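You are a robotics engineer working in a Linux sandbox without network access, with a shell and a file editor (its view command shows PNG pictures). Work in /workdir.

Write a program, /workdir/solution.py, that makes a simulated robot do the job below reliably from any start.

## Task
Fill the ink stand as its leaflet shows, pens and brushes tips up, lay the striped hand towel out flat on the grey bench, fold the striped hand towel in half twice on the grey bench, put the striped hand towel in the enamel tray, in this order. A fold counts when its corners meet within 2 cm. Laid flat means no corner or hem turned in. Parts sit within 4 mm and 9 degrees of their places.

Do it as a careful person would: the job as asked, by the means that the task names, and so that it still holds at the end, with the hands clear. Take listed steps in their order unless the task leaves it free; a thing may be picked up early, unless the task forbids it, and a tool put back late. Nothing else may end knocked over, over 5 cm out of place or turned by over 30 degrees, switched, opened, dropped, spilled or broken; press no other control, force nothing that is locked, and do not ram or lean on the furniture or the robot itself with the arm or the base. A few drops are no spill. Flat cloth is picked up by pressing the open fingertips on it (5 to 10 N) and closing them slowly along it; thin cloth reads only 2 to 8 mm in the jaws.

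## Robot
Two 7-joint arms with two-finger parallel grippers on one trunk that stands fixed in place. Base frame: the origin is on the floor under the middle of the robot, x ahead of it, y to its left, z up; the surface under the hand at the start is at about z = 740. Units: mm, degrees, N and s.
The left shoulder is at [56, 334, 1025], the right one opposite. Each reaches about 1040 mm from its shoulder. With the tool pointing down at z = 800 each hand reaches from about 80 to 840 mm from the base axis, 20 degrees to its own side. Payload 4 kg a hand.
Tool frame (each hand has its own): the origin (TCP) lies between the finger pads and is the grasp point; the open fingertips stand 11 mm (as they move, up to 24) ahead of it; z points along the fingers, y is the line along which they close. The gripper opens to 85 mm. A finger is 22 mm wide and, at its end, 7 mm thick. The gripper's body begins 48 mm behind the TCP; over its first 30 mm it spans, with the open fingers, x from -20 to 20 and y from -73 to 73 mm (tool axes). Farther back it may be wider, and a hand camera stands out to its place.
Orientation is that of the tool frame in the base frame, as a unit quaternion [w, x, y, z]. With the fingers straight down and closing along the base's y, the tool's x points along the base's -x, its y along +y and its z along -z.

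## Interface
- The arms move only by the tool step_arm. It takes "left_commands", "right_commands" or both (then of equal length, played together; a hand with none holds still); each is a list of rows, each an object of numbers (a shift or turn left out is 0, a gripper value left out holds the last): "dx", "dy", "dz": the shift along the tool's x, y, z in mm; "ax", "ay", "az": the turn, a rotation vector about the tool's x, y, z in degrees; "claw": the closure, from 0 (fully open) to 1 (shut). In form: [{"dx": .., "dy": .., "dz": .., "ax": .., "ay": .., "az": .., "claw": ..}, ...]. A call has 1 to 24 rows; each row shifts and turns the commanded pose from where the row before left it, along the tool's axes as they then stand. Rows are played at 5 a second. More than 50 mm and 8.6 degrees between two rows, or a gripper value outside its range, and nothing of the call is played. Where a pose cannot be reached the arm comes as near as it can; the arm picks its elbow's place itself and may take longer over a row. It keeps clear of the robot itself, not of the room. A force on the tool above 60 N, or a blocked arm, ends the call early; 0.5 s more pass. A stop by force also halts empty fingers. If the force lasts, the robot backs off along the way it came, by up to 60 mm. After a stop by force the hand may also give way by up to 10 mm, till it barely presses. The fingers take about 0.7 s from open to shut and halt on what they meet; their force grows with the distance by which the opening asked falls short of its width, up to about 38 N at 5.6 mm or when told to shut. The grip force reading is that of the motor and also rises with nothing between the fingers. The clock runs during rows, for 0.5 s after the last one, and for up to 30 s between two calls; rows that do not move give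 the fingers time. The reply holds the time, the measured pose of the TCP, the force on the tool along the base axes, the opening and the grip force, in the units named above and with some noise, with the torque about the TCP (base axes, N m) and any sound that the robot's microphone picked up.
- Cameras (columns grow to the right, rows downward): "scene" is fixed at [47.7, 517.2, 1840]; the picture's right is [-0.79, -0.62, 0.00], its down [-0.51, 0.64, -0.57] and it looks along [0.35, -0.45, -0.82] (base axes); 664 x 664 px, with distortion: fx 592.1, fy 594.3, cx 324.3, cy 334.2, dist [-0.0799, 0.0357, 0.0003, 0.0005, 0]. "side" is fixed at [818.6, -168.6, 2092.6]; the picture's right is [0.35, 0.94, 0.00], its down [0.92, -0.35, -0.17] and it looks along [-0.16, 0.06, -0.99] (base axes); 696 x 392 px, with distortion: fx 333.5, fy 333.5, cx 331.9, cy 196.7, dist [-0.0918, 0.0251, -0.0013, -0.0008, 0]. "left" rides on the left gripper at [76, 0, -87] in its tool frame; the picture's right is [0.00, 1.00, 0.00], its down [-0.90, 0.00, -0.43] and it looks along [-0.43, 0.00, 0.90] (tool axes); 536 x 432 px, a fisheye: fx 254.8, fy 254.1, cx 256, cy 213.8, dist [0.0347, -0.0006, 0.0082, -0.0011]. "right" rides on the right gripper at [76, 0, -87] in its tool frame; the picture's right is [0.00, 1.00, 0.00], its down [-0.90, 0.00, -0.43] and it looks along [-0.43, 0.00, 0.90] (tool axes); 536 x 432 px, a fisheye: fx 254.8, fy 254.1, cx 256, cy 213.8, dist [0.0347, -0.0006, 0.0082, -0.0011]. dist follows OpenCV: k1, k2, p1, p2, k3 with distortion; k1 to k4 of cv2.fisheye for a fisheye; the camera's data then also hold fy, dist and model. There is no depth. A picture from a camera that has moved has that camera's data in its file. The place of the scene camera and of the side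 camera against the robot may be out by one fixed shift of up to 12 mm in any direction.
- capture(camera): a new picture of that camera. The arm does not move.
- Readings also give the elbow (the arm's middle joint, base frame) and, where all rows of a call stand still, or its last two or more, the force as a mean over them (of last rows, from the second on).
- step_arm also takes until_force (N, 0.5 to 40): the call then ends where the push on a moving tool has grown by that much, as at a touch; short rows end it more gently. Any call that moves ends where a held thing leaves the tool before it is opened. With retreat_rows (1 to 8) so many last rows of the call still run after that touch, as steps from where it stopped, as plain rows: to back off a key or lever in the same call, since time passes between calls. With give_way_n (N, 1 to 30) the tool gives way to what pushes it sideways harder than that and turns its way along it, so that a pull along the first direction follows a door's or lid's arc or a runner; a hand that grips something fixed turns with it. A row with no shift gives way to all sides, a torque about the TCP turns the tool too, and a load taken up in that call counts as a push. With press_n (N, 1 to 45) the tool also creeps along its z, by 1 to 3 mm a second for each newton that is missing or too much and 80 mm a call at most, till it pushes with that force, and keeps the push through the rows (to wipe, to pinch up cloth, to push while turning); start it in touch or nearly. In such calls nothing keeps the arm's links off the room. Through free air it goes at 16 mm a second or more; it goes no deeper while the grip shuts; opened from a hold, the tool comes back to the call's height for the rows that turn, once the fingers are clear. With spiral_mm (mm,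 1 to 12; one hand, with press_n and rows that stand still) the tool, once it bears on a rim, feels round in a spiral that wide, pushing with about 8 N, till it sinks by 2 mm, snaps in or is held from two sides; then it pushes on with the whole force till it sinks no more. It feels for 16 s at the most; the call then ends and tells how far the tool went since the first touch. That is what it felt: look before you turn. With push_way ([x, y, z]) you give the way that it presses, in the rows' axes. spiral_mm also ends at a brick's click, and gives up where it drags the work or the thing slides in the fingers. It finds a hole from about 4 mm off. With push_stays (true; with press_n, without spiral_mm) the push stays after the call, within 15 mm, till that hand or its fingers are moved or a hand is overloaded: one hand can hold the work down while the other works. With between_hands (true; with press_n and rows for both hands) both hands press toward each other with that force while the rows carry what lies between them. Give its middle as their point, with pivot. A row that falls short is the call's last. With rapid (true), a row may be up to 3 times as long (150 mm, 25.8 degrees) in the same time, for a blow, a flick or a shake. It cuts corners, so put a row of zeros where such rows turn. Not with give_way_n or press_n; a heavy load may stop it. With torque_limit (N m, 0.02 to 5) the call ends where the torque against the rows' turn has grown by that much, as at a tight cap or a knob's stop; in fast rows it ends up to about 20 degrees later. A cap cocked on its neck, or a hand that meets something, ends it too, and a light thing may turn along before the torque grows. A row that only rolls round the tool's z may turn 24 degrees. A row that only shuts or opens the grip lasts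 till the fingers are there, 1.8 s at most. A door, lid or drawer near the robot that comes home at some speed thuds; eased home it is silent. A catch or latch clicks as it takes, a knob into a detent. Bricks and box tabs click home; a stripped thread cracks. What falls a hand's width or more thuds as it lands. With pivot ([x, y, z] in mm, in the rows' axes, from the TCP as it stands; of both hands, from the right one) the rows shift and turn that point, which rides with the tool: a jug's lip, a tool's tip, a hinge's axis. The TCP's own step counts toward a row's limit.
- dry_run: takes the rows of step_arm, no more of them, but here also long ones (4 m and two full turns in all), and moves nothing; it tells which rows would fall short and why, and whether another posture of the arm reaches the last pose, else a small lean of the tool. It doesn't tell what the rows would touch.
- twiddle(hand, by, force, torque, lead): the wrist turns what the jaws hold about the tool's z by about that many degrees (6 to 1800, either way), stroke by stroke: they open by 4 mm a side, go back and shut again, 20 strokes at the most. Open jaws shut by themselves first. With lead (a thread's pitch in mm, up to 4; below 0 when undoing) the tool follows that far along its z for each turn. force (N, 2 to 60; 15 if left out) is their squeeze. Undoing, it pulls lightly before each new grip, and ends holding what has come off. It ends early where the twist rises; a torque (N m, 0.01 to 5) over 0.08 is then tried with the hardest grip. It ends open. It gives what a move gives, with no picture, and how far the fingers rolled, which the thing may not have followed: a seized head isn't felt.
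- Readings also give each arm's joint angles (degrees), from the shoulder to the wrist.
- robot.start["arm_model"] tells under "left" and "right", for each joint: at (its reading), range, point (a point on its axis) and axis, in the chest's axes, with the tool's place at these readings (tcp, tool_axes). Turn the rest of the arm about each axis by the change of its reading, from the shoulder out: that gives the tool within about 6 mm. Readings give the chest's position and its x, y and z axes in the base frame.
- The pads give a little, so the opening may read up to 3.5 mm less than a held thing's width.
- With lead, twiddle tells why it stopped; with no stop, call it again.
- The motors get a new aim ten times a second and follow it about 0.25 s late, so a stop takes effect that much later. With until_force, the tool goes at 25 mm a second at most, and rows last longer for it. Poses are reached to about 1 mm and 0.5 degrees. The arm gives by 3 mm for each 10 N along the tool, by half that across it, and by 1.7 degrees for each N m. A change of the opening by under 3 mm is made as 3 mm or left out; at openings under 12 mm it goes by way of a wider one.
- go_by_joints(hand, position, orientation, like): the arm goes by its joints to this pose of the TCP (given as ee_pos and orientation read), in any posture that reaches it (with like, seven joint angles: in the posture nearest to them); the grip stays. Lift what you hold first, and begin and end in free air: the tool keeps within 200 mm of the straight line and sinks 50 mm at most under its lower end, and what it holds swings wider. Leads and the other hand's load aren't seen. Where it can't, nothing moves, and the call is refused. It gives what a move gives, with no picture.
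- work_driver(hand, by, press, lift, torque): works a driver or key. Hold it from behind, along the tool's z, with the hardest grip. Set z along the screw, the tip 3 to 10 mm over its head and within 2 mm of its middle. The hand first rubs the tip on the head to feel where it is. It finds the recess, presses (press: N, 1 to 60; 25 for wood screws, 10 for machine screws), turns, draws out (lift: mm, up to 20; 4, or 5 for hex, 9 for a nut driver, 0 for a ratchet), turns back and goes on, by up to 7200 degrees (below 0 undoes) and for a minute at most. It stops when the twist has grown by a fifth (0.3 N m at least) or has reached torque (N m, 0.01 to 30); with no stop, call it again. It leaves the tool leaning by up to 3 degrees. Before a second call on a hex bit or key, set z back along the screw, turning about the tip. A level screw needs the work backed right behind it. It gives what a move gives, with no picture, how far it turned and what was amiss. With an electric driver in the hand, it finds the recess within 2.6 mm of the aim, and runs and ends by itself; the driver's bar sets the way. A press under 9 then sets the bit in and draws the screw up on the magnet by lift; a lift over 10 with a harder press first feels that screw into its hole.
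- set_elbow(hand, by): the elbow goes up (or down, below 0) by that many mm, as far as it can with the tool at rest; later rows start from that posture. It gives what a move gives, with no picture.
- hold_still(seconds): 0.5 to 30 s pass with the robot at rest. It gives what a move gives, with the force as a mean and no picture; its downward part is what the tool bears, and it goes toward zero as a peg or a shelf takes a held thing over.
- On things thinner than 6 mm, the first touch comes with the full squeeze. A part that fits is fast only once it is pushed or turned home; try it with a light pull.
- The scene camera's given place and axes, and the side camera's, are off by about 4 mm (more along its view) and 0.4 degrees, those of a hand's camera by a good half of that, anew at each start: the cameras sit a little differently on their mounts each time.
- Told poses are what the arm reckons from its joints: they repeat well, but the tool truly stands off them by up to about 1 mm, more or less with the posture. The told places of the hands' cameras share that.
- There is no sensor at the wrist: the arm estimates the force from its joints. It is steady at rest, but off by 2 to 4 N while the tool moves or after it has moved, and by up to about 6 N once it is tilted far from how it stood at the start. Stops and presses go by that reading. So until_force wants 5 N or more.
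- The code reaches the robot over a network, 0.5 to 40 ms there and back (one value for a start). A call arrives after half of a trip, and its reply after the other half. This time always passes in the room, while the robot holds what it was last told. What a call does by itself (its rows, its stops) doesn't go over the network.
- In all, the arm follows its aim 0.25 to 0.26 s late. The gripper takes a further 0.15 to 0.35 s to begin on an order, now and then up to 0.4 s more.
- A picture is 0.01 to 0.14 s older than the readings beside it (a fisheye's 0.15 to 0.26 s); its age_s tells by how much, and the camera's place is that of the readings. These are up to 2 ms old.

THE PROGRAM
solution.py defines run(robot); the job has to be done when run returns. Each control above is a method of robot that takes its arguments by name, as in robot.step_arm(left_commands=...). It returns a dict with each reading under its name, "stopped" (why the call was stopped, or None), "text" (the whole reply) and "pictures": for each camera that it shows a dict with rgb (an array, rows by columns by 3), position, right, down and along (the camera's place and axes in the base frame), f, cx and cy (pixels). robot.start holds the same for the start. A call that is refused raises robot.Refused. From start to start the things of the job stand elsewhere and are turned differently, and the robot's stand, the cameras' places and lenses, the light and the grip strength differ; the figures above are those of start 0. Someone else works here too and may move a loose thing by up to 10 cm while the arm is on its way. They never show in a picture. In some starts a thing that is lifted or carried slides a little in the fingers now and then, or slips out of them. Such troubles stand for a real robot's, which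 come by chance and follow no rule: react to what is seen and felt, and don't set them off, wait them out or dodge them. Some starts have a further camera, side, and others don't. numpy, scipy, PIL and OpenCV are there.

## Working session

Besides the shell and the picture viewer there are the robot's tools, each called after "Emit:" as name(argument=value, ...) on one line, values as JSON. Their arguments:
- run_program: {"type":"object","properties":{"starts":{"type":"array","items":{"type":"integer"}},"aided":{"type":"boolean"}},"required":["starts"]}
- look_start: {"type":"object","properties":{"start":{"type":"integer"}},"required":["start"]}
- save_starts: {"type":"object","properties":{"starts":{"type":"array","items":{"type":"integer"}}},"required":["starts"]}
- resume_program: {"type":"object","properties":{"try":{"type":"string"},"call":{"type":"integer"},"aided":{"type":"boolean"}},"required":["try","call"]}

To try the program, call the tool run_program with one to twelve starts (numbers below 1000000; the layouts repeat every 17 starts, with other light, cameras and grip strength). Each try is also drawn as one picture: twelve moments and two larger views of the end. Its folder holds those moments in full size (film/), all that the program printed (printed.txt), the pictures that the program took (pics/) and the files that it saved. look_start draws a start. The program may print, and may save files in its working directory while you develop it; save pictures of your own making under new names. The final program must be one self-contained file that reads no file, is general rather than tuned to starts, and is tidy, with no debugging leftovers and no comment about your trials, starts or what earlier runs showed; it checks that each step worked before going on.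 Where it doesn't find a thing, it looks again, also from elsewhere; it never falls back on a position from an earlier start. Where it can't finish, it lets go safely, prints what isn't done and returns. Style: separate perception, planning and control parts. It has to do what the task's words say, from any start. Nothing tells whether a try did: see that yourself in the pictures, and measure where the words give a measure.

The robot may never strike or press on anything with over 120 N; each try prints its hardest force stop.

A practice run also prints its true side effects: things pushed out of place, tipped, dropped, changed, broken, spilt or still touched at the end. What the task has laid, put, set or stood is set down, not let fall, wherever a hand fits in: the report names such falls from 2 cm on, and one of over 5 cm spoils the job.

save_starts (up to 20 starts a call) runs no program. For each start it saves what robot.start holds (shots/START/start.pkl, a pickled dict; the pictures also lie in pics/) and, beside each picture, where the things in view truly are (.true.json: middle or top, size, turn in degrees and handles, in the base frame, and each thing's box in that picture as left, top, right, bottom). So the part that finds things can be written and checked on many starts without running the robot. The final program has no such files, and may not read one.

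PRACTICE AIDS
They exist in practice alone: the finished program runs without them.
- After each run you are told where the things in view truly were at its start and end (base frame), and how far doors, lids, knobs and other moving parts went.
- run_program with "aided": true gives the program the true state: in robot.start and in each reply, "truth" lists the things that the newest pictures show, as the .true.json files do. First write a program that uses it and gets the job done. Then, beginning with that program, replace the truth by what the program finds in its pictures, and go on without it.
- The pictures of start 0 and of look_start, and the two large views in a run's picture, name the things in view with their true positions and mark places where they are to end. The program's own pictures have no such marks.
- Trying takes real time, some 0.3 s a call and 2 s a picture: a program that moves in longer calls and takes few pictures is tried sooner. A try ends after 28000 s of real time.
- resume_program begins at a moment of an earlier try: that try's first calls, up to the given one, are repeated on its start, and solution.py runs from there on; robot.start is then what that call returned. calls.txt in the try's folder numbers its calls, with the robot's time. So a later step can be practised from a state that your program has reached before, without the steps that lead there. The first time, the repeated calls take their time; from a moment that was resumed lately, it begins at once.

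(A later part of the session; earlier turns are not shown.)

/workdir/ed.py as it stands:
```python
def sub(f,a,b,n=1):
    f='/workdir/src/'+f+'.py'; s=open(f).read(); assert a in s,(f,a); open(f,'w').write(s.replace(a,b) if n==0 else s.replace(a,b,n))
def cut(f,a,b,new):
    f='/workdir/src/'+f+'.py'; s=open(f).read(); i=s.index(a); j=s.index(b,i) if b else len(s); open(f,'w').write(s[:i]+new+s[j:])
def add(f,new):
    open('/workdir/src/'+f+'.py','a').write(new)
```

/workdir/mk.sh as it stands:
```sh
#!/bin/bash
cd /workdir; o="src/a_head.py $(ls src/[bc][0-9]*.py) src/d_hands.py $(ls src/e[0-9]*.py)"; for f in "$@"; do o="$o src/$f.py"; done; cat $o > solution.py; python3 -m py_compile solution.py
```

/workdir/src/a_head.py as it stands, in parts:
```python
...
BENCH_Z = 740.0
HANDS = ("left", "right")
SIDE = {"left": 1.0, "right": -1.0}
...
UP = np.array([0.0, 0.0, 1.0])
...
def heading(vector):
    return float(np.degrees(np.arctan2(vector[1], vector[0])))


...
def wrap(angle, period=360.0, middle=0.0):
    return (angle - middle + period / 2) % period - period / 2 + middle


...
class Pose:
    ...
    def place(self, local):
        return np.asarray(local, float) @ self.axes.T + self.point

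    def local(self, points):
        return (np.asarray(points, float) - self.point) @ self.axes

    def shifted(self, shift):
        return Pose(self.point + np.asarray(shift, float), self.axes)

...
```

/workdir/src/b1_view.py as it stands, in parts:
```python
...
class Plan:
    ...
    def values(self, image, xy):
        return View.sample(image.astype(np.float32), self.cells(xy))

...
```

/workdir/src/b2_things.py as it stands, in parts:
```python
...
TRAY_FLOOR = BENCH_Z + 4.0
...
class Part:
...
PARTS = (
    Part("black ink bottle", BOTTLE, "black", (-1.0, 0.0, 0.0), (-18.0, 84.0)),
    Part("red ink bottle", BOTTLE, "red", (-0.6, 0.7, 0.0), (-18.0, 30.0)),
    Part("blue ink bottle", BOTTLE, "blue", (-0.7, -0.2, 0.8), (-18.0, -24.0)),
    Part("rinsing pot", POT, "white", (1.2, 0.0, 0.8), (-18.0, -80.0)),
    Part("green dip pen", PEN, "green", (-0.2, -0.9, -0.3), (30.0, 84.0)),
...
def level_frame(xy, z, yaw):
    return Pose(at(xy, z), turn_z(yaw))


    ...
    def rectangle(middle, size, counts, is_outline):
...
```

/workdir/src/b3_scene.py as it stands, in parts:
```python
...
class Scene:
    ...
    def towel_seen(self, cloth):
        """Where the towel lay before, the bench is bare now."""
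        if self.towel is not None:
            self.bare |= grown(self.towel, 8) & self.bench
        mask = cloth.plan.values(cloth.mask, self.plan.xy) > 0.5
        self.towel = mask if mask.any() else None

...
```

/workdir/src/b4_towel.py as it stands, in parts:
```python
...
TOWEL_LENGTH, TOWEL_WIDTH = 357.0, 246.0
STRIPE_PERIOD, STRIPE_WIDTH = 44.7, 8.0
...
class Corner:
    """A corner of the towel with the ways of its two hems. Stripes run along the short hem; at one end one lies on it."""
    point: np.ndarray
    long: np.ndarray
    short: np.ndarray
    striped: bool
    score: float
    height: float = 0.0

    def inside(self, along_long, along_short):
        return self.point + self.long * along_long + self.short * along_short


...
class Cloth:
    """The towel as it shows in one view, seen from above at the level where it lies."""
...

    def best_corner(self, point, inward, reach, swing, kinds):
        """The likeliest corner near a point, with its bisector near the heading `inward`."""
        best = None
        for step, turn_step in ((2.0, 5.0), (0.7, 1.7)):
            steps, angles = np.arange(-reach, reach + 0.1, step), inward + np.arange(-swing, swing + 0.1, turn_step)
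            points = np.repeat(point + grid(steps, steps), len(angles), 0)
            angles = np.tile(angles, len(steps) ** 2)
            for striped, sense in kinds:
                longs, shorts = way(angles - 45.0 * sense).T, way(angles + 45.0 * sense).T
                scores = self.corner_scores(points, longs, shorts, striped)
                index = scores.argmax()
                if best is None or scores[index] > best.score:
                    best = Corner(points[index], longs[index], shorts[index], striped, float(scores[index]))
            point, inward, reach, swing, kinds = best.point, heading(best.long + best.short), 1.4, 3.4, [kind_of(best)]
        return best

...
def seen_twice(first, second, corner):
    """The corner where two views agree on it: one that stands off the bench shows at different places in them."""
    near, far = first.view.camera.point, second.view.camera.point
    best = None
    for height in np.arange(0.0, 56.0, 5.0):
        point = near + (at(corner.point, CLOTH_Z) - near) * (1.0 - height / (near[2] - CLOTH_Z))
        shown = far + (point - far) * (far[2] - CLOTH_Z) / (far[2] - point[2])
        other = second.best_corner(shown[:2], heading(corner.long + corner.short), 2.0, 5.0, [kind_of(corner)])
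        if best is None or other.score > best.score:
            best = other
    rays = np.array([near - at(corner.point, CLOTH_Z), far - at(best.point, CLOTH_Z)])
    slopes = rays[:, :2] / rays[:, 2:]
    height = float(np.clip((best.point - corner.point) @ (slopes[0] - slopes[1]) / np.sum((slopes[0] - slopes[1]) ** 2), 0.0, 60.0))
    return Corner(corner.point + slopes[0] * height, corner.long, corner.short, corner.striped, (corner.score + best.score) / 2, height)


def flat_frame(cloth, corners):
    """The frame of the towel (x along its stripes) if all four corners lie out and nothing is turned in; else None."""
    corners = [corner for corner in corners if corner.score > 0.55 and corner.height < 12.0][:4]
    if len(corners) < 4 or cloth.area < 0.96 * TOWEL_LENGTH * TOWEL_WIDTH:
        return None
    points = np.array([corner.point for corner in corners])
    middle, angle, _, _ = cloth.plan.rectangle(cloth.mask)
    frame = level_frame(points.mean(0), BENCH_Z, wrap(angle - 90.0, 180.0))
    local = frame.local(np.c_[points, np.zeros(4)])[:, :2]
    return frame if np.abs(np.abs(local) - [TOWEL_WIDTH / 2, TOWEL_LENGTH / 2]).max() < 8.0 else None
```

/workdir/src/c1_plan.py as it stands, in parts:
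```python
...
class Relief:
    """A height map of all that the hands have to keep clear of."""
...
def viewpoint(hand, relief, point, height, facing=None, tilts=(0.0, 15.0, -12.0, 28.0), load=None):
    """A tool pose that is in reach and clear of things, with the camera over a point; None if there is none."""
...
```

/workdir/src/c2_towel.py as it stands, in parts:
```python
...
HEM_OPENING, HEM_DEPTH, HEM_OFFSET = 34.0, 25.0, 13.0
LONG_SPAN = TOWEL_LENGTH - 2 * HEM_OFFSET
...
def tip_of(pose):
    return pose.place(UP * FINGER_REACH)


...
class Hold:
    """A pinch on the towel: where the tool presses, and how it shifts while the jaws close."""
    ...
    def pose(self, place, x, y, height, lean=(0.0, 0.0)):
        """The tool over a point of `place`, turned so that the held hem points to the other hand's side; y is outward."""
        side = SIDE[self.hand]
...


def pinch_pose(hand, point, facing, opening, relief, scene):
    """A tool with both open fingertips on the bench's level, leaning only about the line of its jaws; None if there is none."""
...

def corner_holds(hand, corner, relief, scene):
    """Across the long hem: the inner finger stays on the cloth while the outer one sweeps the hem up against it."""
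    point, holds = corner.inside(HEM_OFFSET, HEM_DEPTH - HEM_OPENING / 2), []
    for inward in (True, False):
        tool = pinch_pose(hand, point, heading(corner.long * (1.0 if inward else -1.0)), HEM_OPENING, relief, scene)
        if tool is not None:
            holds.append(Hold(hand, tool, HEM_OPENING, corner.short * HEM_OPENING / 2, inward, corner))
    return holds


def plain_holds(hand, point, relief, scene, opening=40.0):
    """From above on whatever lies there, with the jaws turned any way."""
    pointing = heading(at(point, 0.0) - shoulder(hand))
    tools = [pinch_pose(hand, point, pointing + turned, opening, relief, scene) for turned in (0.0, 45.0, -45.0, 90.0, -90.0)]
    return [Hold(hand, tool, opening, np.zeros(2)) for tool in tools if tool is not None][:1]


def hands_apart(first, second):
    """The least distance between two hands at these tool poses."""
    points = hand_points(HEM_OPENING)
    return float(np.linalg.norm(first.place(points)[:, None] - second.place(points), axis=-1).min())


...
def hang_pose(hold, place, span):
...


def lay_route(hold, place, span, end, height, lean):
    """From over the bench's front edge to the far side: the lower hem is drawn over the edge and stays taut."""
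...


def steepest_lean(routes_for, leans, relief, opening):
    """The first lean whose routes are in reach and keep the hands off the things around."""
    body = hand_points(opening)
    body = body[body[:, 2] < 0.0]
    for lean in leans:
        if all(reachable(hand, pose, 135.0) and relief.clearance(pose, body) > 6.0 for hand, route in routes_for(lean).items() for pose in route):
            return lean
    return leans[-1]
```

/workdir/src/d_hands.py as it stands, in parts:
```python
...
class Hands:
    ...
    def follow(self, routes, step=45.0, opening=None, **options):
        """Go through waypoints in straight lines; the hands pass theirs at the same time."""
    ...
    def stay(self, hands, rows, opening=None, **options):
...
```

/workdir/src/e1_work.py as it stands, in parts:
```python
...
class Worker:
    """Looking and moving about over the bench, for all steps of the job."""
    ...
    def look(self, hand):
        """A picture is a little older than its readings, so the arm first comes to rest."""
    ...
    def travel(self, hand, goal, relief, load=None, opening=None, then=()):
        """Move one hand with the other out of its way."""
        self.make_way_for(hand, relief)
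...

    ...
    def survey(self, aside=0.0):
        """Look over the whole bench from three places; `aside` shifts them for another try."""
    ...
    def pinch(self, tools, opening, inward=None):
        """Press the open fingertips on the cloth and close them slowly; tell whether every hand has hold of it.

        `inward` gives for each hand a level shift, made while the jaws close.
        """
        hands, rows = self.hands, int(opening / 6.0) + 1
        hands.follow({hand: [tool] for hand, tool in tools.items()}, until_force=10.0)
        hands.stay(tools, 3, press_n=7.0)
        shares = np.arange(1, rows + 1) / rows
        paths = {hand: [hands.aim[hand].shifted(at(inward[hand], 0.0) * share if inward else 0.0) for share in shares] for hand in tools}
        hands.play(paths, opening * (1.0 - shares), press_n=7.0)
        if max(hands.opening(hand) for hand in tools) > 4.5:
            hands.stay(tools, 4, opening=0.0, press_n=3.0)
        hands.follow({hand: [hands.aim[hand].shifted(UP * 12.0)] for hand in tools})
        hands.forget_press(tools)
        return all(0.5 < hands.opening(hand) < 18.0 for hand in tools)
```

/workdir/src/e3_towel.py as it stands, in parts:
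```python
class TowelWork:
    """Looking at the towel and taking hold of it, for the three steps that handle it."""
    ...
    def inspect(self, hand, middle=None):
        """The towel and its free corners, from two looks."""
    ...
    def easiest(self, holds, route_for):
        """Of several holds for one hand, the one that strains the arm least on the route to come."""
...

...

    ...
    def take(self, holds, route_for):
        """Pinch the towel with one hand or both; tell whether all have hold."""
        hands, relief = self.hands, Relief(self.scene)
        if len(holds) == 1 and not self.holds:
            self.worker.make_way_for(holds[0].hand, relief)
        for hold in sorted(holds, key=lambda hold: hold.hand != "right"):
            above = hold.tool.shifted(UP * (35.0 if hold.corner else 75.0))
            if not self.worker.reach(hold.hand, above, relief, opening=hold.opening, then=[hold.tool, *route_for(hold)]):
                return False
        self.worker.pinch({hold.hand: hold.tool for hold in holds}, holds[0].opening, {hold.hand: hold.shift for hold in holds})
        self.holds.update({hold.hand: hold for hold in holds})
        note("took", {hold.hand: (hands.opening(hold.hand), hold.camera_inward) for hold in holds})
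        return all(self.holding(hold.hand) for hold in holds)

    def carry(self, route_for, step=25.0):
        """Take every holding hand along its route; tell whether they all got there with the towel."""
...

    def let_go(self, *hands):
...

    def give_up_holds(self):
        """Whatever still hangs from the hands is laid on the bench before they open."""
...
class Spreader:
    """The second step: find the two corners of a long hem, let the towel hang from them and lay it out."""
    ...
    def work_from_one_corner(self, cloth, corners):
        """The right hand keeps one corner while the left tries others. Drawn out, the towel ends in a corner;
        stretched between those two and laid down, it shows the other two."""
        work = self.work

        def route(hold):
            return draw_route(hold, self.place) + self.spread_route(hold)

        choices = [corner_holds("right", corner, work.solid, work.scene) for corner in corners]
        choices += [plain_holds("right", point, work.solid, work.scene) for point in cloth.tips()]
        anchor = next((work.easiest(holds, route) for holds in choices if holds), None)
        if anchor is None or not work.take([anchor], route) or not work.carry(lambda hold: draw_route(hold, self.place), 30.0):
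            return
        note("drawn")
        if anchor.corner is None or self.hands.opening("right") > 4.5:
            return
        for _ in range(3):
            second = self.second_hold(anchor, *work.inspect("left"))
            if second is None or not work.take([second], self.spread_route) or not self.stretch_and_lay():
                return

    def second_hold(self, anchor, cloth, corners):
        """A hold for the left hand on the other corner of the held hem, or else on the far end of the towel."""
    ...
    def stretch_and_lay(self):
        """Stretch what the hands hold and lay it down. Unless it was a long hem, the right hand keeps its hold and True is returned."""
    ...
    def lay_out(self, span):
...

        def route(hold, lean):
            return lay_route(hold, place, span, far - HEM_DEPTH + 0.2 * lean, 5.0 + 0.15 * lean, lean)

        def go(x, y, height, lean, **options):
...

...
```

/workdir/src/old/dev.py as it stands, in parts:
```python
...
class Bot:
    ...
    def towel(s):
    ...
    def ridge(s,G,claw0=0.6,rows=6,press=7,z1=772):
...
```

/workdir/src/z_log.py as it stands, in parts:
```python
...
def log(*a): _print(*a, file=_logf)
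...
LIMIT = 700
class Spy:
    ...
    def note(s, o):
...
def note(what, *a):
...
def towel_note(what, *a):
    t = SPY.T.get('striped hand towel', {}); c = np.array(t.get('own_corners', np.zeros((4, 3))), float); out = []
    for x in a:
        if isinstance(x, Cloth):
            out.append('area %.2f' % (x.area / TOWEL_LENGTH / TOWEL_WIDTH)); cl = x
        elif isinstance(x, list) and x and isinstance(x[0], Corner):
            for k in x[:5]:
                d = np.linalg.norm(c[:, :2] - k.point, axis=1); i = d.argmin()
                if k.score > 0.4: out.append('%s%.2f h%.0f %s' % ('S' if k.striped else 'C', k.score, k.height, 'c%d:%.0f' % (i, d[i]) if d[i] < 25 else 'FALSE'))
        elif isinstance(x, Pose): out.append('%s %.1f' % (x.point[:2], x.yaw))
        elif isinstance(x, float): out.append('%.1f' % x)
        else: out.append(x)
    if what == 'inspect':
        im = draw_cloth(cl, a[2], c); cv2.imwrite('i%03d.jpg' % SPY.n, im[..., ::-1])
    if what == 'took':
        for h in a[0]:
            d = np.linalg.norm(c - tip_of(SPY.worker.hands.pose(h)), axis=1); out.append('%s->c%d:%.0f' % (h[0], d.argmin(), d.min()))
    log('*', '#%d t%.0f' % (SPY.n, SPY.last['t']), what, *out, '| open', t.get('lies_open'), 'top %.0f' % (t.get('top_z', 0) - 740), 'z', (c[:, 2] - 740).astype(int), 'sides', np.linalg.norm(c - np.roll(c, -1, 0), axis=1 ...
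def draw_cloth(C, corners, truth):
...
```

View /workdir/v/a.png

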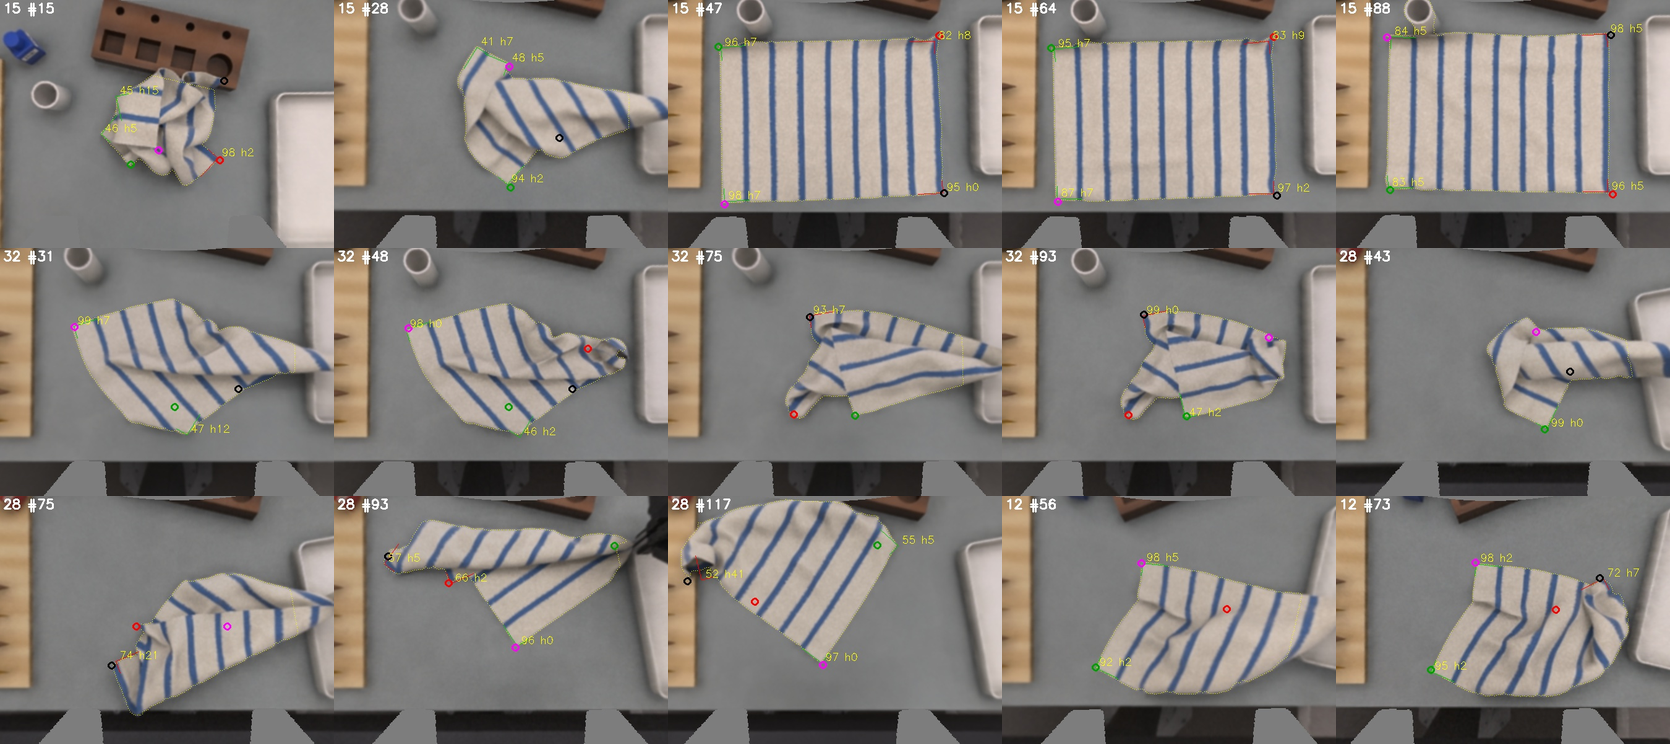

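```bash
cd /workdir
python3 - <<'E'
from ed import *
cut('c2_towel','def corner_holds(','def plain_holds(','''def corner_holds(hand, corner, relief, scene):
    """Both fingertips on the cloth at a corner, closing across its long hem."""
    outer, opening, shift = PINCH[0]
    point, holds = corner.inside(HEM_OFFSET, outer + opening / 2), []
    for inward in (True, False):
        tool = pinch_pose(hand, point, heading(corner.long * (1.0 if inward else -1.0)), opening, relief, scene)
        if tool is not None:
            holds.append(Hold(hand, tool, opening, corner.short * opening * shift, inward, corner))
    return holds


def square_holds(hand, point, frame, opening, relief, scene, shift=0.0):
    """Holds at a point with the jaws closing along a frame's x."""
    holds = []
    for inward in (True, False):
        tool = pinch_pose(hand, point, frame.yaw - 90.0 * SIDE[hand] * (1.0 if inward else -1.0), opening, relief, scene)
        if tool is not None:
            holds.append(Hold(hand, tool, opening, frame.axes[:2, 0] * shift, inward))
    return holds


''')
sub('c2_towel','def steepest_lean(','''def drape_route(hold, frame, span, length, end, lean, height):
    """Lift till `length` hangs free, and lay it along the frame's x with the fingers ending at `end`, leaning ahead."""
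    here, start = frame.local(tip_of(hold.tool)), end - length - 22.0
    return [hold.pose(frame, (here[0] + start) / 2, span / 2 if span else here[1] * SIDE[hold.hand] / 2, length + 45.0, (5.0, 0.0)),
            hold.pose(frame, start, span / 2, length + 22.0, (12.0, 0.0)),
            hold.pose(frame, start + 6.0, span / 2, length - 5.0, (15.0, 0.0)),
            hold.pose(frame, end - 28.0, span / 2, height + 17.0, (max(15.0, lean - 5.0), 0.0)),
            hold.pose(frame, end, span / 2, height, (lean, 0.0))]


def retreat_route(hold, frame, span, end, lean, height):
    """Out of a fold without lifting it: ahead first, then up."""
    return [hold.pose(frame, end + 26.0, span / 2, height + 12.0, (0.8 * lean, 0.0)),
            hold.pose(frame, end + 34.0, span / 2, height + 75.0, (0.3 * lean, 0.0))]


def steepest_lean(''')
sub('e1_work','hands.stay(tools, 3, press_n=7.0)','hands.stay(tools, 5, press_n=9.0)')
sub('e1_work','shares), press_n=7.0)','shares), press_n=9.0)')
cut('b4_towel','    return Corner(corner.point + slopes[0] * height','\n\n\ndef flat_frame','''    point = corner.point + slopes[0] * height if height > 9.0 else (corner.point + best.point) / 2
    return Corner(point, corner.long, corner.short, corner.striped, (corner.score + best.score) / 2, height, first.free_hem(corner))''')
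sub('b4_towel','    height: float = 0.0\n','    height: float = 0.0\n    free: float = 0.0\n')
sub('b4_towel','    def best_corner(','''    def free_hem(self, corner):
        """How far from a corner its short hem runs along bare bench, with no other layer over it."""
        along = np.arange(6.0, 80.0, 2.0)
        first = 0.0 if corner.striped else STRIPE_PERIOD - STRIPE_WIDTH

        def most(image, offsets):
            return np.max([self.plan.values(image, corner.inside(offset, along[:, None])) for offset in offsets], 0)

        clear = (most(1.0 - self.cover, (-4.0, -8.0, -12.0)) > 0.5) & (most(self.stripe, first + np.arange(-6.0, 15.0, 3.0)) > 0.4)
        return float(along[np.argmin(np.r_[clear[:-1], False])])

    def best_corner(''')
sub('z_log',"'%s%.2f h%.0f %s' % ('S' if k.striped else 'C', k.score, k.height,","'%s%.2f h%.0f f%.0f %s' % ('S' if k.striped else 'C', k.score, k.height, k.free,")
sub('z_log',"    if what == 'took':","    if what.startswith('fold'): out.append('meet %s' % np.array([np.linalg.norm(c[i] - c[j]) for i, j in ((0, 3), (1, 2), (0, 1), (2, 3), (0, 2), (1, 3))]).astype(int))\n    if what == 'took':")
sub('z_log',"    if what == 'inspect':","    if what in ('inspect', 'fold seen'):")
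sub('z_log',"draw_cloth(cl, a[2], c)","draw_cloth(cl, a[2] if what == 'inspect' else [], c)")
sub('z_log',", 'sides', np.linalg.norm(c - np.roll(c, -1, 0), axis=1).astype(int))",")")
sub('e3_towel','''hold.camera_inward) for hold in holds})
''','''hold.corner and (PINCH[0], hold.corner.free)) for hold in holds})
        PINCH.append(PINCH.pop(0))
''')
sub('e3_towel','''        for _ in range(3):
            second = self.second_hold(anchor, *work.inspect("left"))
            if second is None or not work.take([second], self.spread_route) or not self.stretch_and_lay():
                return
''','''        for _ in range(5):
            second = self.second_hold(anchor, *work.inspect("left"))
            if second is None:
                return
            if not work.take([second], self.spread_route):
                work.let_go(*work.holds.keys() & {"left"})
            elif not self.stretch_and_lay():
                return
''')
cut('e3_towel','        def route(hold, lean):',None,'''        def go(x, y, height, **options):
            hands.follow({hand: [hold.pose(place, x, span / 2 + y, height)] for hand, hold in work.holds.items()}, **options)

        if not work.carry(lambda hold: [hang_pose(hold, place, span), *lay_route(hold, place, span, far - 36.0, 6.0, 0.0)]):
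            return
        note("laid", variant)
        go(far - 36.0 + 14.0, 0.0, 4.0, opening=32.0, step=4.0)
        note("opened")
        if variant == 0:
            go(far + 8.0, 6.0, 3.0, step=6.0)
            note("swept")
        hands.follow({hand: [hands.aim[hand].shifted(UP * 60.0)] for hand in HANDS}, step=20.0)
        note("released")
        work.holds.clear()


class Folder:
    """The last two steps. A fold is made by lifting the towel at its middle line and laying it down again."""

    def __init__(self, work):
        self.work, self.hands, self.place = work, work.hands, work.place

    def drape(self, choices, frame, span, length, end, opening):
        """Take the towel with one of each hand's holds and lay it along the frame's x; tell whether that went through."""
        work = self.work
        if not all(choices):
            return False

        def route(hold, lean):
            height = 3.0 + (opening / 2 + 7.0) * np.sin(np.radians(lean))
            return drape_route(hold, frame, span, length, end, lean, height), retreat_route(hold, frame, span, end, lean, height)

        holds = [work.easiest(options, lambda hold: route(hold, 45.0)[0]) for options in choices]
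        lean = steepest_lean(lambda lean: {hold.hand: sum(route(hold, lean), [])[-4:] for hold in holds}, (50.0, 43.0, 36.0, 29.0, 22.0), work.solid, opening)
        done = work.take(holds, lambda hold: route(hold, lean)[0]) and work.carry(lambda hold: route(hold, lean)[0], 20.0)
        note("fold laid", done, lean)
        if done:
            self.hands.stay(work.holds, 2, opening=opening)
            self.hands.follow({hand: route(hold, lean)[1] for hand, hold in work.holds.items()}, step=15.0)
            work.holds.clear()
        work.give_up_holds()
        return done

    def outline(self, middle=None, **options):
        """Middle, heading, length and width of the towel."""
        work = self.work
        middle = self.place.point[:2] if middle is None else middle
        work.worker.travel("right", viewpoint("right", work.solid, middle, 345.0, 0.0, tilts=(8.0, 20.0)), Relief(work.scene), opening=85.0)
        cloth = Cloth(work.worker.look("right"), work.scene, middle, BENCH_Z + 6.0, **options)
        work.scene.towel_seen(cloth)
        found = cloth.plan.rectangle(cloth.mask)
        note("fold seen", cloth, found[1], found[2], found[3], cloth.area / found[2] / found[3])
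        return found

    def run(self, flat):
        work, scene = self.work, self.work.scene
        span = LONG_SPAN - 2.0
        choices = [square_holds(hand, flat.place([0.0, SIDE[hand] * span / 2, 0.0])[:2], flat, 36.0, work.solid, scene) for hand in HANDS]
        if not self.drape(choices, self.place, span - 2.0, TOWEL_WIDTH / 2 - 12.0, 25.0, 17.0):
            return
        middle, angle, length, width = self.outline()
        frame = level_frame(middle, BENCH_Z, wrap(angle, 180.0, -90.0))
        if not self.drape([square_holds("right", middle, frame, 60.0, work.solid, scene)], frame, 0.0, TOWEL_LENGTH / 2 - 20.0, 95.0, 25.0):
            return
        middle, angle, length, width = self.outline()
        frame = level_frame(middle, BENCH_Z, wrap(angle, 180.0, -90.0))
        tray = level_frame(scene.tray.point, TRAY_FLOOR, scene.tray.yaw)
        point = frame.place([length / 2 - 38.0 + 25.0, 0.0, 0.0])[:2]
        if not self.drape([square_holds("right", point, frame, 50.0, work.solid, scene, -25.0)], tray, 0.0, TOWEL_LENGTH / 2 - 25.0, 62.0, 22.0):
            return
        self.outline(tray.point[:2], tray=True)
''')
E
cat > src/y4.py <<'E'
import itertools
ROUNDS=8; AGAIN=False; LIMIT=260
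VARIANTS=itertools.cycle([(START//17)%2,1-(START//17)%2])
PINCH=[(7,34,0),(7,34,.5),(6,44,0),(-8,44,.5)]; PINCH=PINCH[START%4:]+PINCH[:START%4]
def run(robot):
    global SPY
    SPY=robot=Spy(robot); W=robot.worker=Worker(robot)
    try:
        W.survey(); W.scene.seated=set(PARTS)
        work=TowelWork(W); log('* place',work.place.point,work.place.yaw,W.scene.front)
        flat=Spreader(work).run(); log('* FLAT')
        Folder(work).run(flat); log('* DONE')
    except Unfinished as e: log('* UNFINISHED',e)
    except TimeoutError: log('* LIMIT')
    except Exception:
        import traceback; log('* CRASH', traceback.format_exc())
E
./mk.sh z_log y4
```

```text
(no output)
```

Emit:
run_program(starts=[11,28,45,12,29,46,15,32], aided=true)

```text
start 11: the program ran to its end; ended at 263 s after 121 calls; force stops 0; side effects: studio towel is still touched; picture: runs/021_start11/film.png
truly, at the start (base frame, mm): ink stand middle [573.0, -140.0, 753.0], turned -103.0 degrees; black ink bottle middle [708.0, 122.0, 767.0], turned 176.0 degrees; red ink bottle middle [535.0, 140.0, 776.0], turned -122.0 degrees; blue ink bottle middle [587.0, 68.0, 767.0], turned 63.0 degrees; rinsing pot middle [325.0, 352.0, 766.0], turned -106.0 degrees; green dip pen middle [350.0, 214.0, 764.0], turned 0.0 degrees; orange dip pen middle [264.0, 214.0, 764.0], turned 0.0 degrees; purple ink brush middle [393.0, 214.0, 764.0], turned 0.0 degrees; yellow ink brush middle [307.0, 214.0, 764.0], turned 0.0 degrees; striped hand towel middle [353.0, -84.0, 760.0], its own corners [[292.0, -169.0, 742.0], [297.0, -38.0, 741.0], [370.0, -78.0, 821.0], [424.0, -144.0, 741.0]], 26% lying open; grey bench top [586.0, -116.0, 740.0], turned -90.0 degrees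; towel tray top [357.0, -412.0, 744.0], turned -80.0 degrees; pen board middle [396.0, 214.0, 749.0], turned -90.0 degrees; enamel tray middle [357.0, -412.0, 752.0], turned -80.0 degrees; ink stand leaflet middle [799.0, -137.0, 873.0], turned -101.0 degrees
truly, at the end (base frame, mm): ink stand middle [573.0, -140.0, 753.0], turned -103.0 degrees; black ink bottle middle [708.0, 122.0, 767.0], turned 176.0 degrees; red ink bottle middle [535.0, 140.0, 776.0], turned -122.0 degrees; blue ink bottle middle [587.0, 68.0, 767.0], turned 63.0 degrees; rinsing pot middle [325.0, 352.0, 766.0], turned -106.0 degrees; green dip pen middle [350.0, 214.0, 764.0], turned 0.0 degrees; orange dip pen middle [264.0, 214.0, 764.0], turned 0.0 degrees; purple ink brush middle [393.0, 214.0, 764.0], turned 0.0 degrees; yellow ink brush middle [307.0, 214.0, 764.0], turned 0.0 degrees; striped hand towel middle [326.0, -100.0, 916.0], its own corners [[327.0, -257.0, 1023.0], [317.0, 61.0, 1023.0], [311.0, 73.0, 802.0], [279.0, -266.0, 817.0]], 21% lying open; grey bench top [586.0, -116.0, 740.0], turned -90.0 degrees; towel tray top [357.0, -412.0, 744.0], turned -80.0 degrees; enamel tray middle [357.0, -412.0, 752.0], turned -80.0 degrees; pen board middle [396.0, 214.0, 749.0], turned -90.0 degrees

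start 28: the program ran to its end; ended at 262 s after 118 calls; force stops 0; side effects: studio towel is still touched; picture: runs/021_start28/film.png
truly, at the start (base frame, mm): ink stand middle [573.0, -140.0, 753.0], turned -103.0 degrees; black ink bottle middle [708.0, 122.0, 767.0], turned 176.0 degrees; red ink bottle middle [535.0, 140.0, 776.0], turned -122.0 degrees; blue ink bottle middle [587.0, 68.0, 767.0], turned 63.0 degrees; rinsing pot middle [325.0, 352.0, 766.0], turned -106.0 degrees; green dip pen middle [350.0, 214.0, 764.0], turned 0.0 degrees; orange dip pen middle [264.0, 214.0, 764.0], turned 0.0 degrees; purple ink brush middle [393.0, 214.0, 764.0], turned 0.0 degrees; yellow ink brush middle [307.0, 214.0, 764.0], turned 0.0 degrees; striped hand towel middle [353.0, -84.0, 760.0], its own corners [[292.0, -169.0, 742.0], [297.0, -38.0, 741.0], [370.0, -78.0, 821.0], [424.0, -144.0, 741.0]], 26% lying open; grey bench top [586.0, -116.0, 740.0], turned -90.0 degrees; towel tray top [357.0, -412.0, 744.0], turned -80.0 degrees; ink stand leaflet middle [799.0, -137.0, 873.0], turned -101.0 degrees; pen board middle [396.0, 214.0, 749.0], turned -90.0 degrees
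truly, at the end (base frame, mm): ink stand middle [573.0, -140.0, 753.0], turned -103.0 degrees; black ink bottle middle [708.0, 122.0, 767.0], turned 176.0 degrees; red ink bottle middle [535.0, 140.0, 776.0], turned -122.0 degrees; blue ink bottle middle [587.0, 68.0, 767.0], turned 63.0 degrees; rinsing pot middle [325.0, 352.0, 766.0], turned -106.0 degrees; green dip pen middle [350.0, 214.0, 764.0], turned 0.0 degrees; orange dip pen middle [264.0, 214.0, 764.0], turned 0.0 degrees; purple ink brush middle [393.0, 214.0, 764.0], turned 0.0 degrees; yellow ink brush middle [307.0, 214.0, 764.0], turned 0.0 degrees; striped hand towel middle [350.0, -413.0, 752.0], its own corners [[279.0, -498.0, 745.0], [279.0, -471.0, 749.0], [258.0, -460.0, 746.0], [270.0, -481.0, 745.0]], 27% lying open; grey bench top [586.0, -116.0, 740.0], turned -90.0 degrees; towel tray top [357.0, -412.0, 744.0], turned -80.0 degrees; enamel tray middle [357.0, -412.0, 752.0], turned -80.0 degrees; yellow t-shirt middle [765.0, -609.0, 772.0], its own corners (two of the hem, then the upper outer ends) [[761.0, -530.0, 741.0], [769.0, -602.0, 741.0], [667.0, -658.0, 741.0], [842.0, -554.0, 741.0]], the middle of its top edge [742.0, -693.0, 745.0], 20% lying open; pen board middle [396.0, 214.0, 749.0], turned -90.0 degrees; ink stand leaflet middle [799.0, -137.0, 873.0], turned -101.0 degrees

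start 45: the program ran to its end; ended at 261 s after 125 calls; force stops 0; side effects: studio towel is still touched; picture: runs/021_start45/film.png
truly, at the start (base frame, mm): ink stand middle [573.0, -140.0, 753.0], turned -103.0 degrees; black ink bottle middle [708.0, 122.0, 767.0], turned 176.0 degrees; red ink bottle middle [535.0, 140.0, 776.0], turned -122.0 degrees; blue ink bottle middle [587.0, 68.0, 767.0], turned 63.0 degrees; rinsing pot middle [325.0, 352.0, 766.0], turned -106.0 degrees; green dip pen middle [350.0, 214.0, 764.0], turned 0.0 degrees; orange dip pen middle [264.0, 214.0, 764.0], turned 0.0 degrees; purple ink brush middle [393.0, 214.0, 764.0], turned 0.0 degrees; yellow ink brush middle [307.0, 214.0, 764.0], turned 0.0 degrees; striped hand towel middle [353.0, -84.0, 760.0], its own corners [[292.0, -169.0, 742.0], [297.0, -38.0, 741.0], [370.0, -78.0, 821.0], [424.0, -144.0, 741.0]], 26% lying open; grey bench top [586.0, -116.0, 740.0], turned -90.0 degrees; towel tray top [357.0, -412.0, 744.0], turned -80.0 degrees; pen board middle [396.0, 214.0, 749.0], turned -90.0 degrees; ink stand leaflet middle [799.0, -137.0, 873.0], turned -101.0 degrees
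truly, at the end (base frame, mm): ink stand middle [573.0, -140.0, 753.0], turned -103.0 degrees; black ink bottle middle [708.0, 122.0, 767.0], turned 176.0 degrees; red ink bottle middle [535.0, 140.0, 776.0], turned -122.0 degrees; blue ink bottle middle [587.0, 68.0, 767.0], turned 63.0 degrees; rinsing pot middle [325.0, 352.0, 766.0], turned -106.0 degrees; green dip pen middle [350.0, 214.0, 764.0], turned 0.0 degrees; orange dip pen middle [264.0, 214.0, 764.0], turned 0.0 degrees; purple ink brush middle [393.0, 214.0, 764.0], turned 0.0 degrees; yellow ink brush middle [307.0, 214.0, 764.0], turned 0.0 degrees; striped hand towel middle [440.0, -115.0, 749.0], its own corners [[444.0, 80.0, 741.0], [297.0, -182.0, 746.0], [440.0, -298.0, 748.0], [410.0, 0.0, 741.0]], 47% lying open; grey bench top [586.0, -116.0, 740.0], turned -90.0 degrees; towel tray top [357.0, -412.0, 744.0], turned -80.0 degrees; enamel tray middle [357.0, -412.0, 752.0], turned -80.0 degrees; pen board middle [396.0, 214.0, 749.0], turned -90.0 degrees; ink stand leaflet middle [799.0, -137.0, 873.0], turned -101.0 degrees; yellow t-shirt middle [765.0, -609.0, 772.0], its own corners (two of the hem, then the upper outer ends) [[761.0, -530.0, 741.0], [769.0, -602.0, 741.0], [667.0, -658.0, 741.0], [842.0, -554.0, 741.0]], the middle of its top edge [742.0, -693.0, 745.0], 20% lying open

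start 12: the program ran to its end; ended at 261 s after 135 calls; force stops 0; side effects: studio towel is still touched; picture: runs/021_start12/film.png
truly, at the start (base frame, mm): ink stand middle [623.0, -165.0, 753.0], turned -69.0 degrees; black ink bottle middle [591.0, 140.0, 776.0], turned 116.0 degrees; red ink bottle middle [540.0, 236.0, 776.0], turned -74.0 degrees; blue ink bottle middle [592.0, -7.0, 767.0], turned -11.0 degrees; rinsing pot middle [654.0, 29.0, 766.0], turned 82.0 degrees; green dip pen middle [400.0, 164.0, 764.0], turned 0.0 degrees; orange dip pen middle [314.0, 164.0, 764.0], turned 0.0 degrees; purple ink brush middle [443.0, 164.0, 764.0], turned 0.0 degrees; yellow ink brush middle [357.0, 164.0, 764.0], turned 0.0 degrees; striped hand towel middle [462.0, -104.0, 760.0], its own corners [[391.0, -171.0, 741.0], [400.0, -34.0, 741.0], [478.0, -16.0, 762.0], [503.0, -235.0, 742.0]], 33% lying open; grey bench top [636.0, -166.0, 740.0], turned -90.0 degrees; towel tray top [419.0, -461.0, 744.0], turned -103.0 degrees; pen board middle [446.0, 164.0, 749.0], turned -90.0 degrees; enamel tray middle [419.0, -461.0, 752.0], turned -103.0 degrees; ink stand leaflet middle [844.0, -142.0, 873.0], turned -94.0 degrees
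truly, at the end (base frame, mm): ink stand middle [623.0, -165.0, 753.0], turned -69.0 degrees; black ink bottle middle [591.0, 140.0, 776.0], turned 116.0 degrees; red ink bottle middle [540.0, 236.0, 776.0], turned -74.0 degrees; blue ink bottle middle [592.0, -7.0, 767.0], turned -11.0 degrees; rinsing pot middle [654.0, 29.0, 766.0], turned 82.0 degrees; green dip pen middle [400.0, 164.0, 764.0], turned 0.0 degrees; orange dip pen middle [314.0, 164.0, 764.0], turned 0.0 degrees; purple ink brush middle [443.0, 164.0, 764.0], turned 0.0 degrees; yellow ink brush middle [357.0, 164.0, 764.0], turned 0.0 degrees; striped hand towel middle [371.0, -151.0, 742.0], its own corners [[463.0, -333.0, 744.0], [485.0, 20.0, 757.0], [247.0, 31.0, 745.0], [250.0, -323.0, 742.0]], 92% lying open; grey bench top [636.0, -166.0, 740.0], turned -90.0 degrees; towel tray top [422.0, -462.0, 744.0], turned -104.0 degrees; pen board middle [446.0, 164.0, 749.0], turned -90.0 degrees; enamel tray middle [422.0, -462.0, 752.0], turned -104.0 degrees; ink stand leaflet middle [844.0, -142.0, 873.0], turned -94.0 degrees; scenery board middle [796.0, 174.0, 566.0], turned -90.0 degrees

start 29: the program ran to its end; ended at 260 s after 132 calls; force stops 0; side effects: studio towel is still touched; picture: runs/021_start29/film.png
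truly, at the start (base frame, mm): ink stand middle [623.0, -165.0, 753.0], turned -69.0 degrees; black ink bottle middle [591.0, 140.0, 776.0], turned 116.0 degrees; red ink bottle middle [540.0, 236.0, 776.0], turned -74.0 degrees; blue ink bottle middle [592.0, -7.0, 767.0], turned -11.0 degrees; rinsing pot middle [654.0, 29.0, 766.0], turned 82.0 degrees; green dip pen middle [400.0, 164.0, 764.0], turned 0.0 degrees; orange dip pen middle [314.0, 164.0, 764.0], turned 0.0 degrees; purple ink brush middle [443.0, 164.0, 764.0], turned 0.0 degrees; yellow ink brush middle [357.0, 164.0, 764.0], turned 0.0 degrees; striped hand towel middle [462.0, -104.0, 760.0], its own corners [[391.0, -171.0, 741.0], [400.0, -34.0, 741.0], [478.0, -16.0, 762.0], [504.0, -235.0, 742.0]], 33% lying open; grey bench top [636.0, -166.0, 740.0], turned -90.0 degrees; towel tray top [420.0, -460.0, 744.0], turned -103.0 degrees; pen board middle [446.0, 164.0, 749.0], turned -90.0 degrees
truly, at the end (base frame, mm): ink stand middle [623.0, -165.0, 753.0], turned -69.0 degrees; black ink bottle middle [591.0, 140.0, 776.0], turned 116.0 degrees; red ink bottle middle [540.0, 236.0, 776.0], turned -74.0 degrees; blue ink bottle middle [592.0, -7.0, 767.0], turned -11.0 degrees; rinsing pot middle [654.0, 29.0, 766.0], turned 82.0 degrees; green dip pen middle [400.0, 164.0, 764.0], turned 0.0 degrees; orange dip pen middle [314.0, 164.0, 764.0], turned 0.0 degrees; purple ink brush middle [443.0, 164.0, 764.0], turned 0.0 degrees; yellow ink brush middle [357.0, 164.0, 764.0], turned 0.0 degrees; striped hand towel middle [368.0, -143.0, 952.0], its own corners [[369.0, -327.0, 1035.0], [371.0, 15.0, 1041.0], [376.0, 35.0, 832.0], [354.0, -317.0, 837.0]], 7% lying open; grey bench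 top [636.0, -166.0, 740.0], turned -90.0 degrees; towel tray top [420.0, -460.0, 744.0], turned -103.0 degrees; enamel tray middle [420.0, -460.0, 752.0], turned -103.0 degrees; pen board middle [446.0, 164.0, 749.0], turned -90.0 degrees

start 46: the program ran to its end; ended at 265 s after 126 calls; force stops 0; side effects: studio towel is still touched; picture: runs/021_start46/film.png
truly, at the start (base frame, mm): ink stand middle [623.0, -165.0, 753.0], turned -69.0 degrees; black ink bottle middle [591.0, 140.0, 776.0], turned 116.0 degrees; red ink bottle middle [540.0, 236.0, 776.0], turned -74.0 degrees; blue ink bottle middle [592.0, -7.0, 767.0], turned -11.0 degrees; rinsing pot middle [654.0, 29.0, 766.0], turned 82.0 degrees; green dip pen middle [400.0, 164.0, 764.0], turned 0.0 degrees; orange dip pen middle [314.0, 164.0, 764.0], turned 0.0 degrees; purple ink brush middle [443.0, 164.0, 764.0], turned 0.0 degrees; yellow ink brush middle [357.0, 164.0, 764.0], turned 0.0 degrees; striped hand towel middle [462.0, -104.0, 760.0], its own corners [[391.0, -171.0, 741.0], [400.0, -34.0, 741.0], [478.0, -16.0, 762.0], [503.0, -235.0, 742.0]], 33% lying open; grey bench top [636.0, -166.0, 740.0], turned -90.0 degrees; towel tray top [419.0, -461.0, 744.0], turned -103.0 degrees; pen board middle [446.0, 164.0, 749.0], turned -90.0 degrees; ink stand leaflet middle [844.0, -142.0, 873.0], turned -94.0 degrees; enamel tray middle [419.0, -461.0, 752.0], turned -103.0 degrees
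truly, at the end (base frame, mm): ink stand middle [623.0, -165.0, 753.0], turned -69.0 degrees; black ink bottle middle [591.0, 140.0, 776.0], turned 116.0 degrees; red ink bottle middle [540.0, 236.0, 776.0], turned -74.0 degrees; blue ink bottle middle [592.0, -7.0, 767.0], turned -11.0 degrees; rinsing pot middle [654.0, 29.0, 766.0], turned 82.0 degrees; green dip pen middle [400.0, 164.0, 764.0], turned 0.0 degrees; orange dip pen middle [314.0, 164.0, 764.0], turned 0.0 degrees; purple ink brush middle [443.0, 164.0, 764.0], turned 0.0 degrees; yellow ink brush middle [357.0, 164.0, 764.0], turned 0.0 degrees; striped hand towel middle [372.0, -144.0, 743.0], its own corners [[447.0, -314.0, 746.0], [486.0, 27.0, 741.0], [262.0, 28.0, 740.0], [279.0, -325.0, 741.0]], 85% lying open; grey bench top [636.0, -166.0, 740.0], turned -90.0 degrees; towel tray top [419.0, -461.0, 744.0], turned -103.0 degrees; enamel tray middle [419.0, -461.0, 752.0], turned -103.0 degrees; pen board middle [446.0, 164.0, 749.0], turned -90.0 degrees

start 15: the program ran to its end; ended at 260 s after 131 calls; force stops 0; side effects: studio towel is still touched; picture: runs/021_start15/film.png
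truly, at the start (base frame, mm): ink stand middle [677.0, -92.0, 753.0], turned -103.0 degrees; black ink bottle middle [648.0, 216.0, 776.0], turned -166.0 degrees; red ink bottle middle [654.0, 301.0, 776.0], turned 132.0 degrees; blue ink bottle middle [670.0, 128.0, 767.0], turned 129.0 degrees; rinsing pot middle [595.0, 82.0, 766.0], turned 118.0 degrees; green dip pen middle [452.0, 270.0, 764.0], turned -1.0 degrees; orange dip pen middle [366.0, 270.0, 764.0], turned -1.0 degrees; purple ink brush middle [495.0, 269.0, 764.0], turned -1.0 degrees; yellow ink brush middle [409.0, 270.0, 764.0], turned -1.0 degrees; striped hand towel middle [549.0, -81.0, 761.0], its own corners [[499.0, -171.0, 743.0], [492.0, -28.0, 741.0], [521.0, -72.0, 787.0], [620.0, -167.0, 778.0]], 26% lying open; grey bench top [686.0, -66.0, 740.0], turned -90.0 degrees; towel tray top [484.0, -349.0, 744.0], turned -89.0 degrees; pen board middle [498.0, 269.0, 749.0], turned -91.0 degrees; enamel tray middle [484.0, -349.0, 752.0], turned -89.0 degrees
truly, at the end (base frame, mm): ink stand middle [677.0, -92.0, 753.0], turned -103.0 degrees; black ink bottle middle [648.0, 216.0, 776.0], turned -166.0 degrees; red ink bottle middle [654.0, 301.0, 776.0], turned 132.0 degrees; blue ink bottle middle [670.0, 128.0, 767.0], turned 129.0 degrees; rinsing pot middle [596.0, 82.0, 766.0], turned 117.0 degrees; green dip pen middle [452.0, 270.0, 764.0], turned -1.0 degrees; orange dip pen middle [366.0, 270.0, 764.0], turned -1.0 degrees; purple ink brush middle [495.0, 269.0, 764.0], turned -1.0 degrees; yellow ink brush middle [409.0, 270.0, 764.0], turned -1.0 degrees; striped hand towel middle [430.0, -46.0, 993.0], its own corners [[467.0, -126.0, 896.0], [415.0, 180.0, 1030.0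], [415.0, 32.0, 863.0], [413.0, -263.0, 1022.0]], 29% lying open; grey bench top [686.0, -66.0, 740.0], turned -90.0 degrees; towel tray top [484.0, -349.0, 744.0], turned -89.0 degrees; enamel tray middle [484.0, -349.0, 752.0], turned -89.0 degrees; pen board middle [498.0, 269.0, 749.0], turned -91.0 degrees

start 32: the program ran to its end; ended at 261 s after 129 calls; force stops 0; side effects: studio towel is still touched; picture: runs/021_start32/film.png
truly, at the start (base frame, mm): ink stand middle [677.0, -92.0, 753.0], turned -103.0 degrees; black ink bottle middle [648.0, 216.0, 776.0], turned -166.0 degrees; red ink bottle middle [654.0, 301.0, 776.0], turned 132.0 degrees; blue ink bottle middle [670.0, 128.0, 767.0], turned 129.0 degrees; rinsing pot middle [595.0, 82.0, 766.0], turned 118.0 degrees; green dip pen middle [452.0, 270.0, 764.0], turned -1.0 degrees; orange dip pen middle [366.0, 270.0, 764.0], turned -1.0 degrees; purple ink brush middle [495.0, 269.0, 764.0], turned -1.0 degrees; yellow ink brush middle [409.0, 270.0, 764.0], turned -1.0 degrees; striped hand towel middle [549.0, -81.0, 761.0], its own corners [[499.0, -171.0, 743.0], [492.0, -28.0, 741.0], [521.0, -72.0, 787.0], [620.0, -167.0, 778.0]], 26% lying open; grey bench top [686.0, -66.0, 740.0], turned -90.0 degrees; towel tray top [484.0, -349.0, 744.0], turned -89.0 degrees; pen board middle [498.0, 269.0, 749.0], turned -91.0 degrees; enamel tray middle [484.0, -349.0, 752.0], turned -89.0 degrees
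truly, at the end (base frame, mm): ink stand middle [677.0, -92.0, 753.0], turned -103.0 degrees; black ink bottle middle [648.0, 216.0, 776.0], turned -166.0 degrees; red ink bottle middle [654.0, 301.0, 776.0], turned 132.0 degrees; blue ink bottle middle [670.0, 128.0, 767.0], turned 129.0 degrees; rinsing pot middle [595.0, 82.0, 766.0], turned 118.0 degrees; green dip pen middle [452.0, 270.0, 764.0], turned -1.0 degrees; orange dip pen middle [366.0, 270.0, 764.0], turned -1.0 degrees; purple ink brush middle [495.0, 269.0, 764.0], turned -1.0 degrees; yellow ink brush middle [409.0, 270.0, 764.0], turned -1.0 degrees; striped hand towel middle [451.0, -37.0, 743.0], its own corners [[342.0, -217.0, 741.0], [341.0, 139.0, 742.0], [504.0, 127.0, 742.0], [513.0, -208.0, 757.0]], 74% lying open; grey bench top [686.0, -66.0, 740.0], turned -90.0 degrees; towel tray top [484.0, -349.0, 744.0], turned -89.0 degrees; pen board middle [498.0, 269.0, 749.0], turned -91.0 degrees; enamel tray middle [484.0, -349.0, 752.0], turned -89.0 degrees; ink stand leaflet middle [911.0, -45.0, 873.0], turned -101.0 degrees
```

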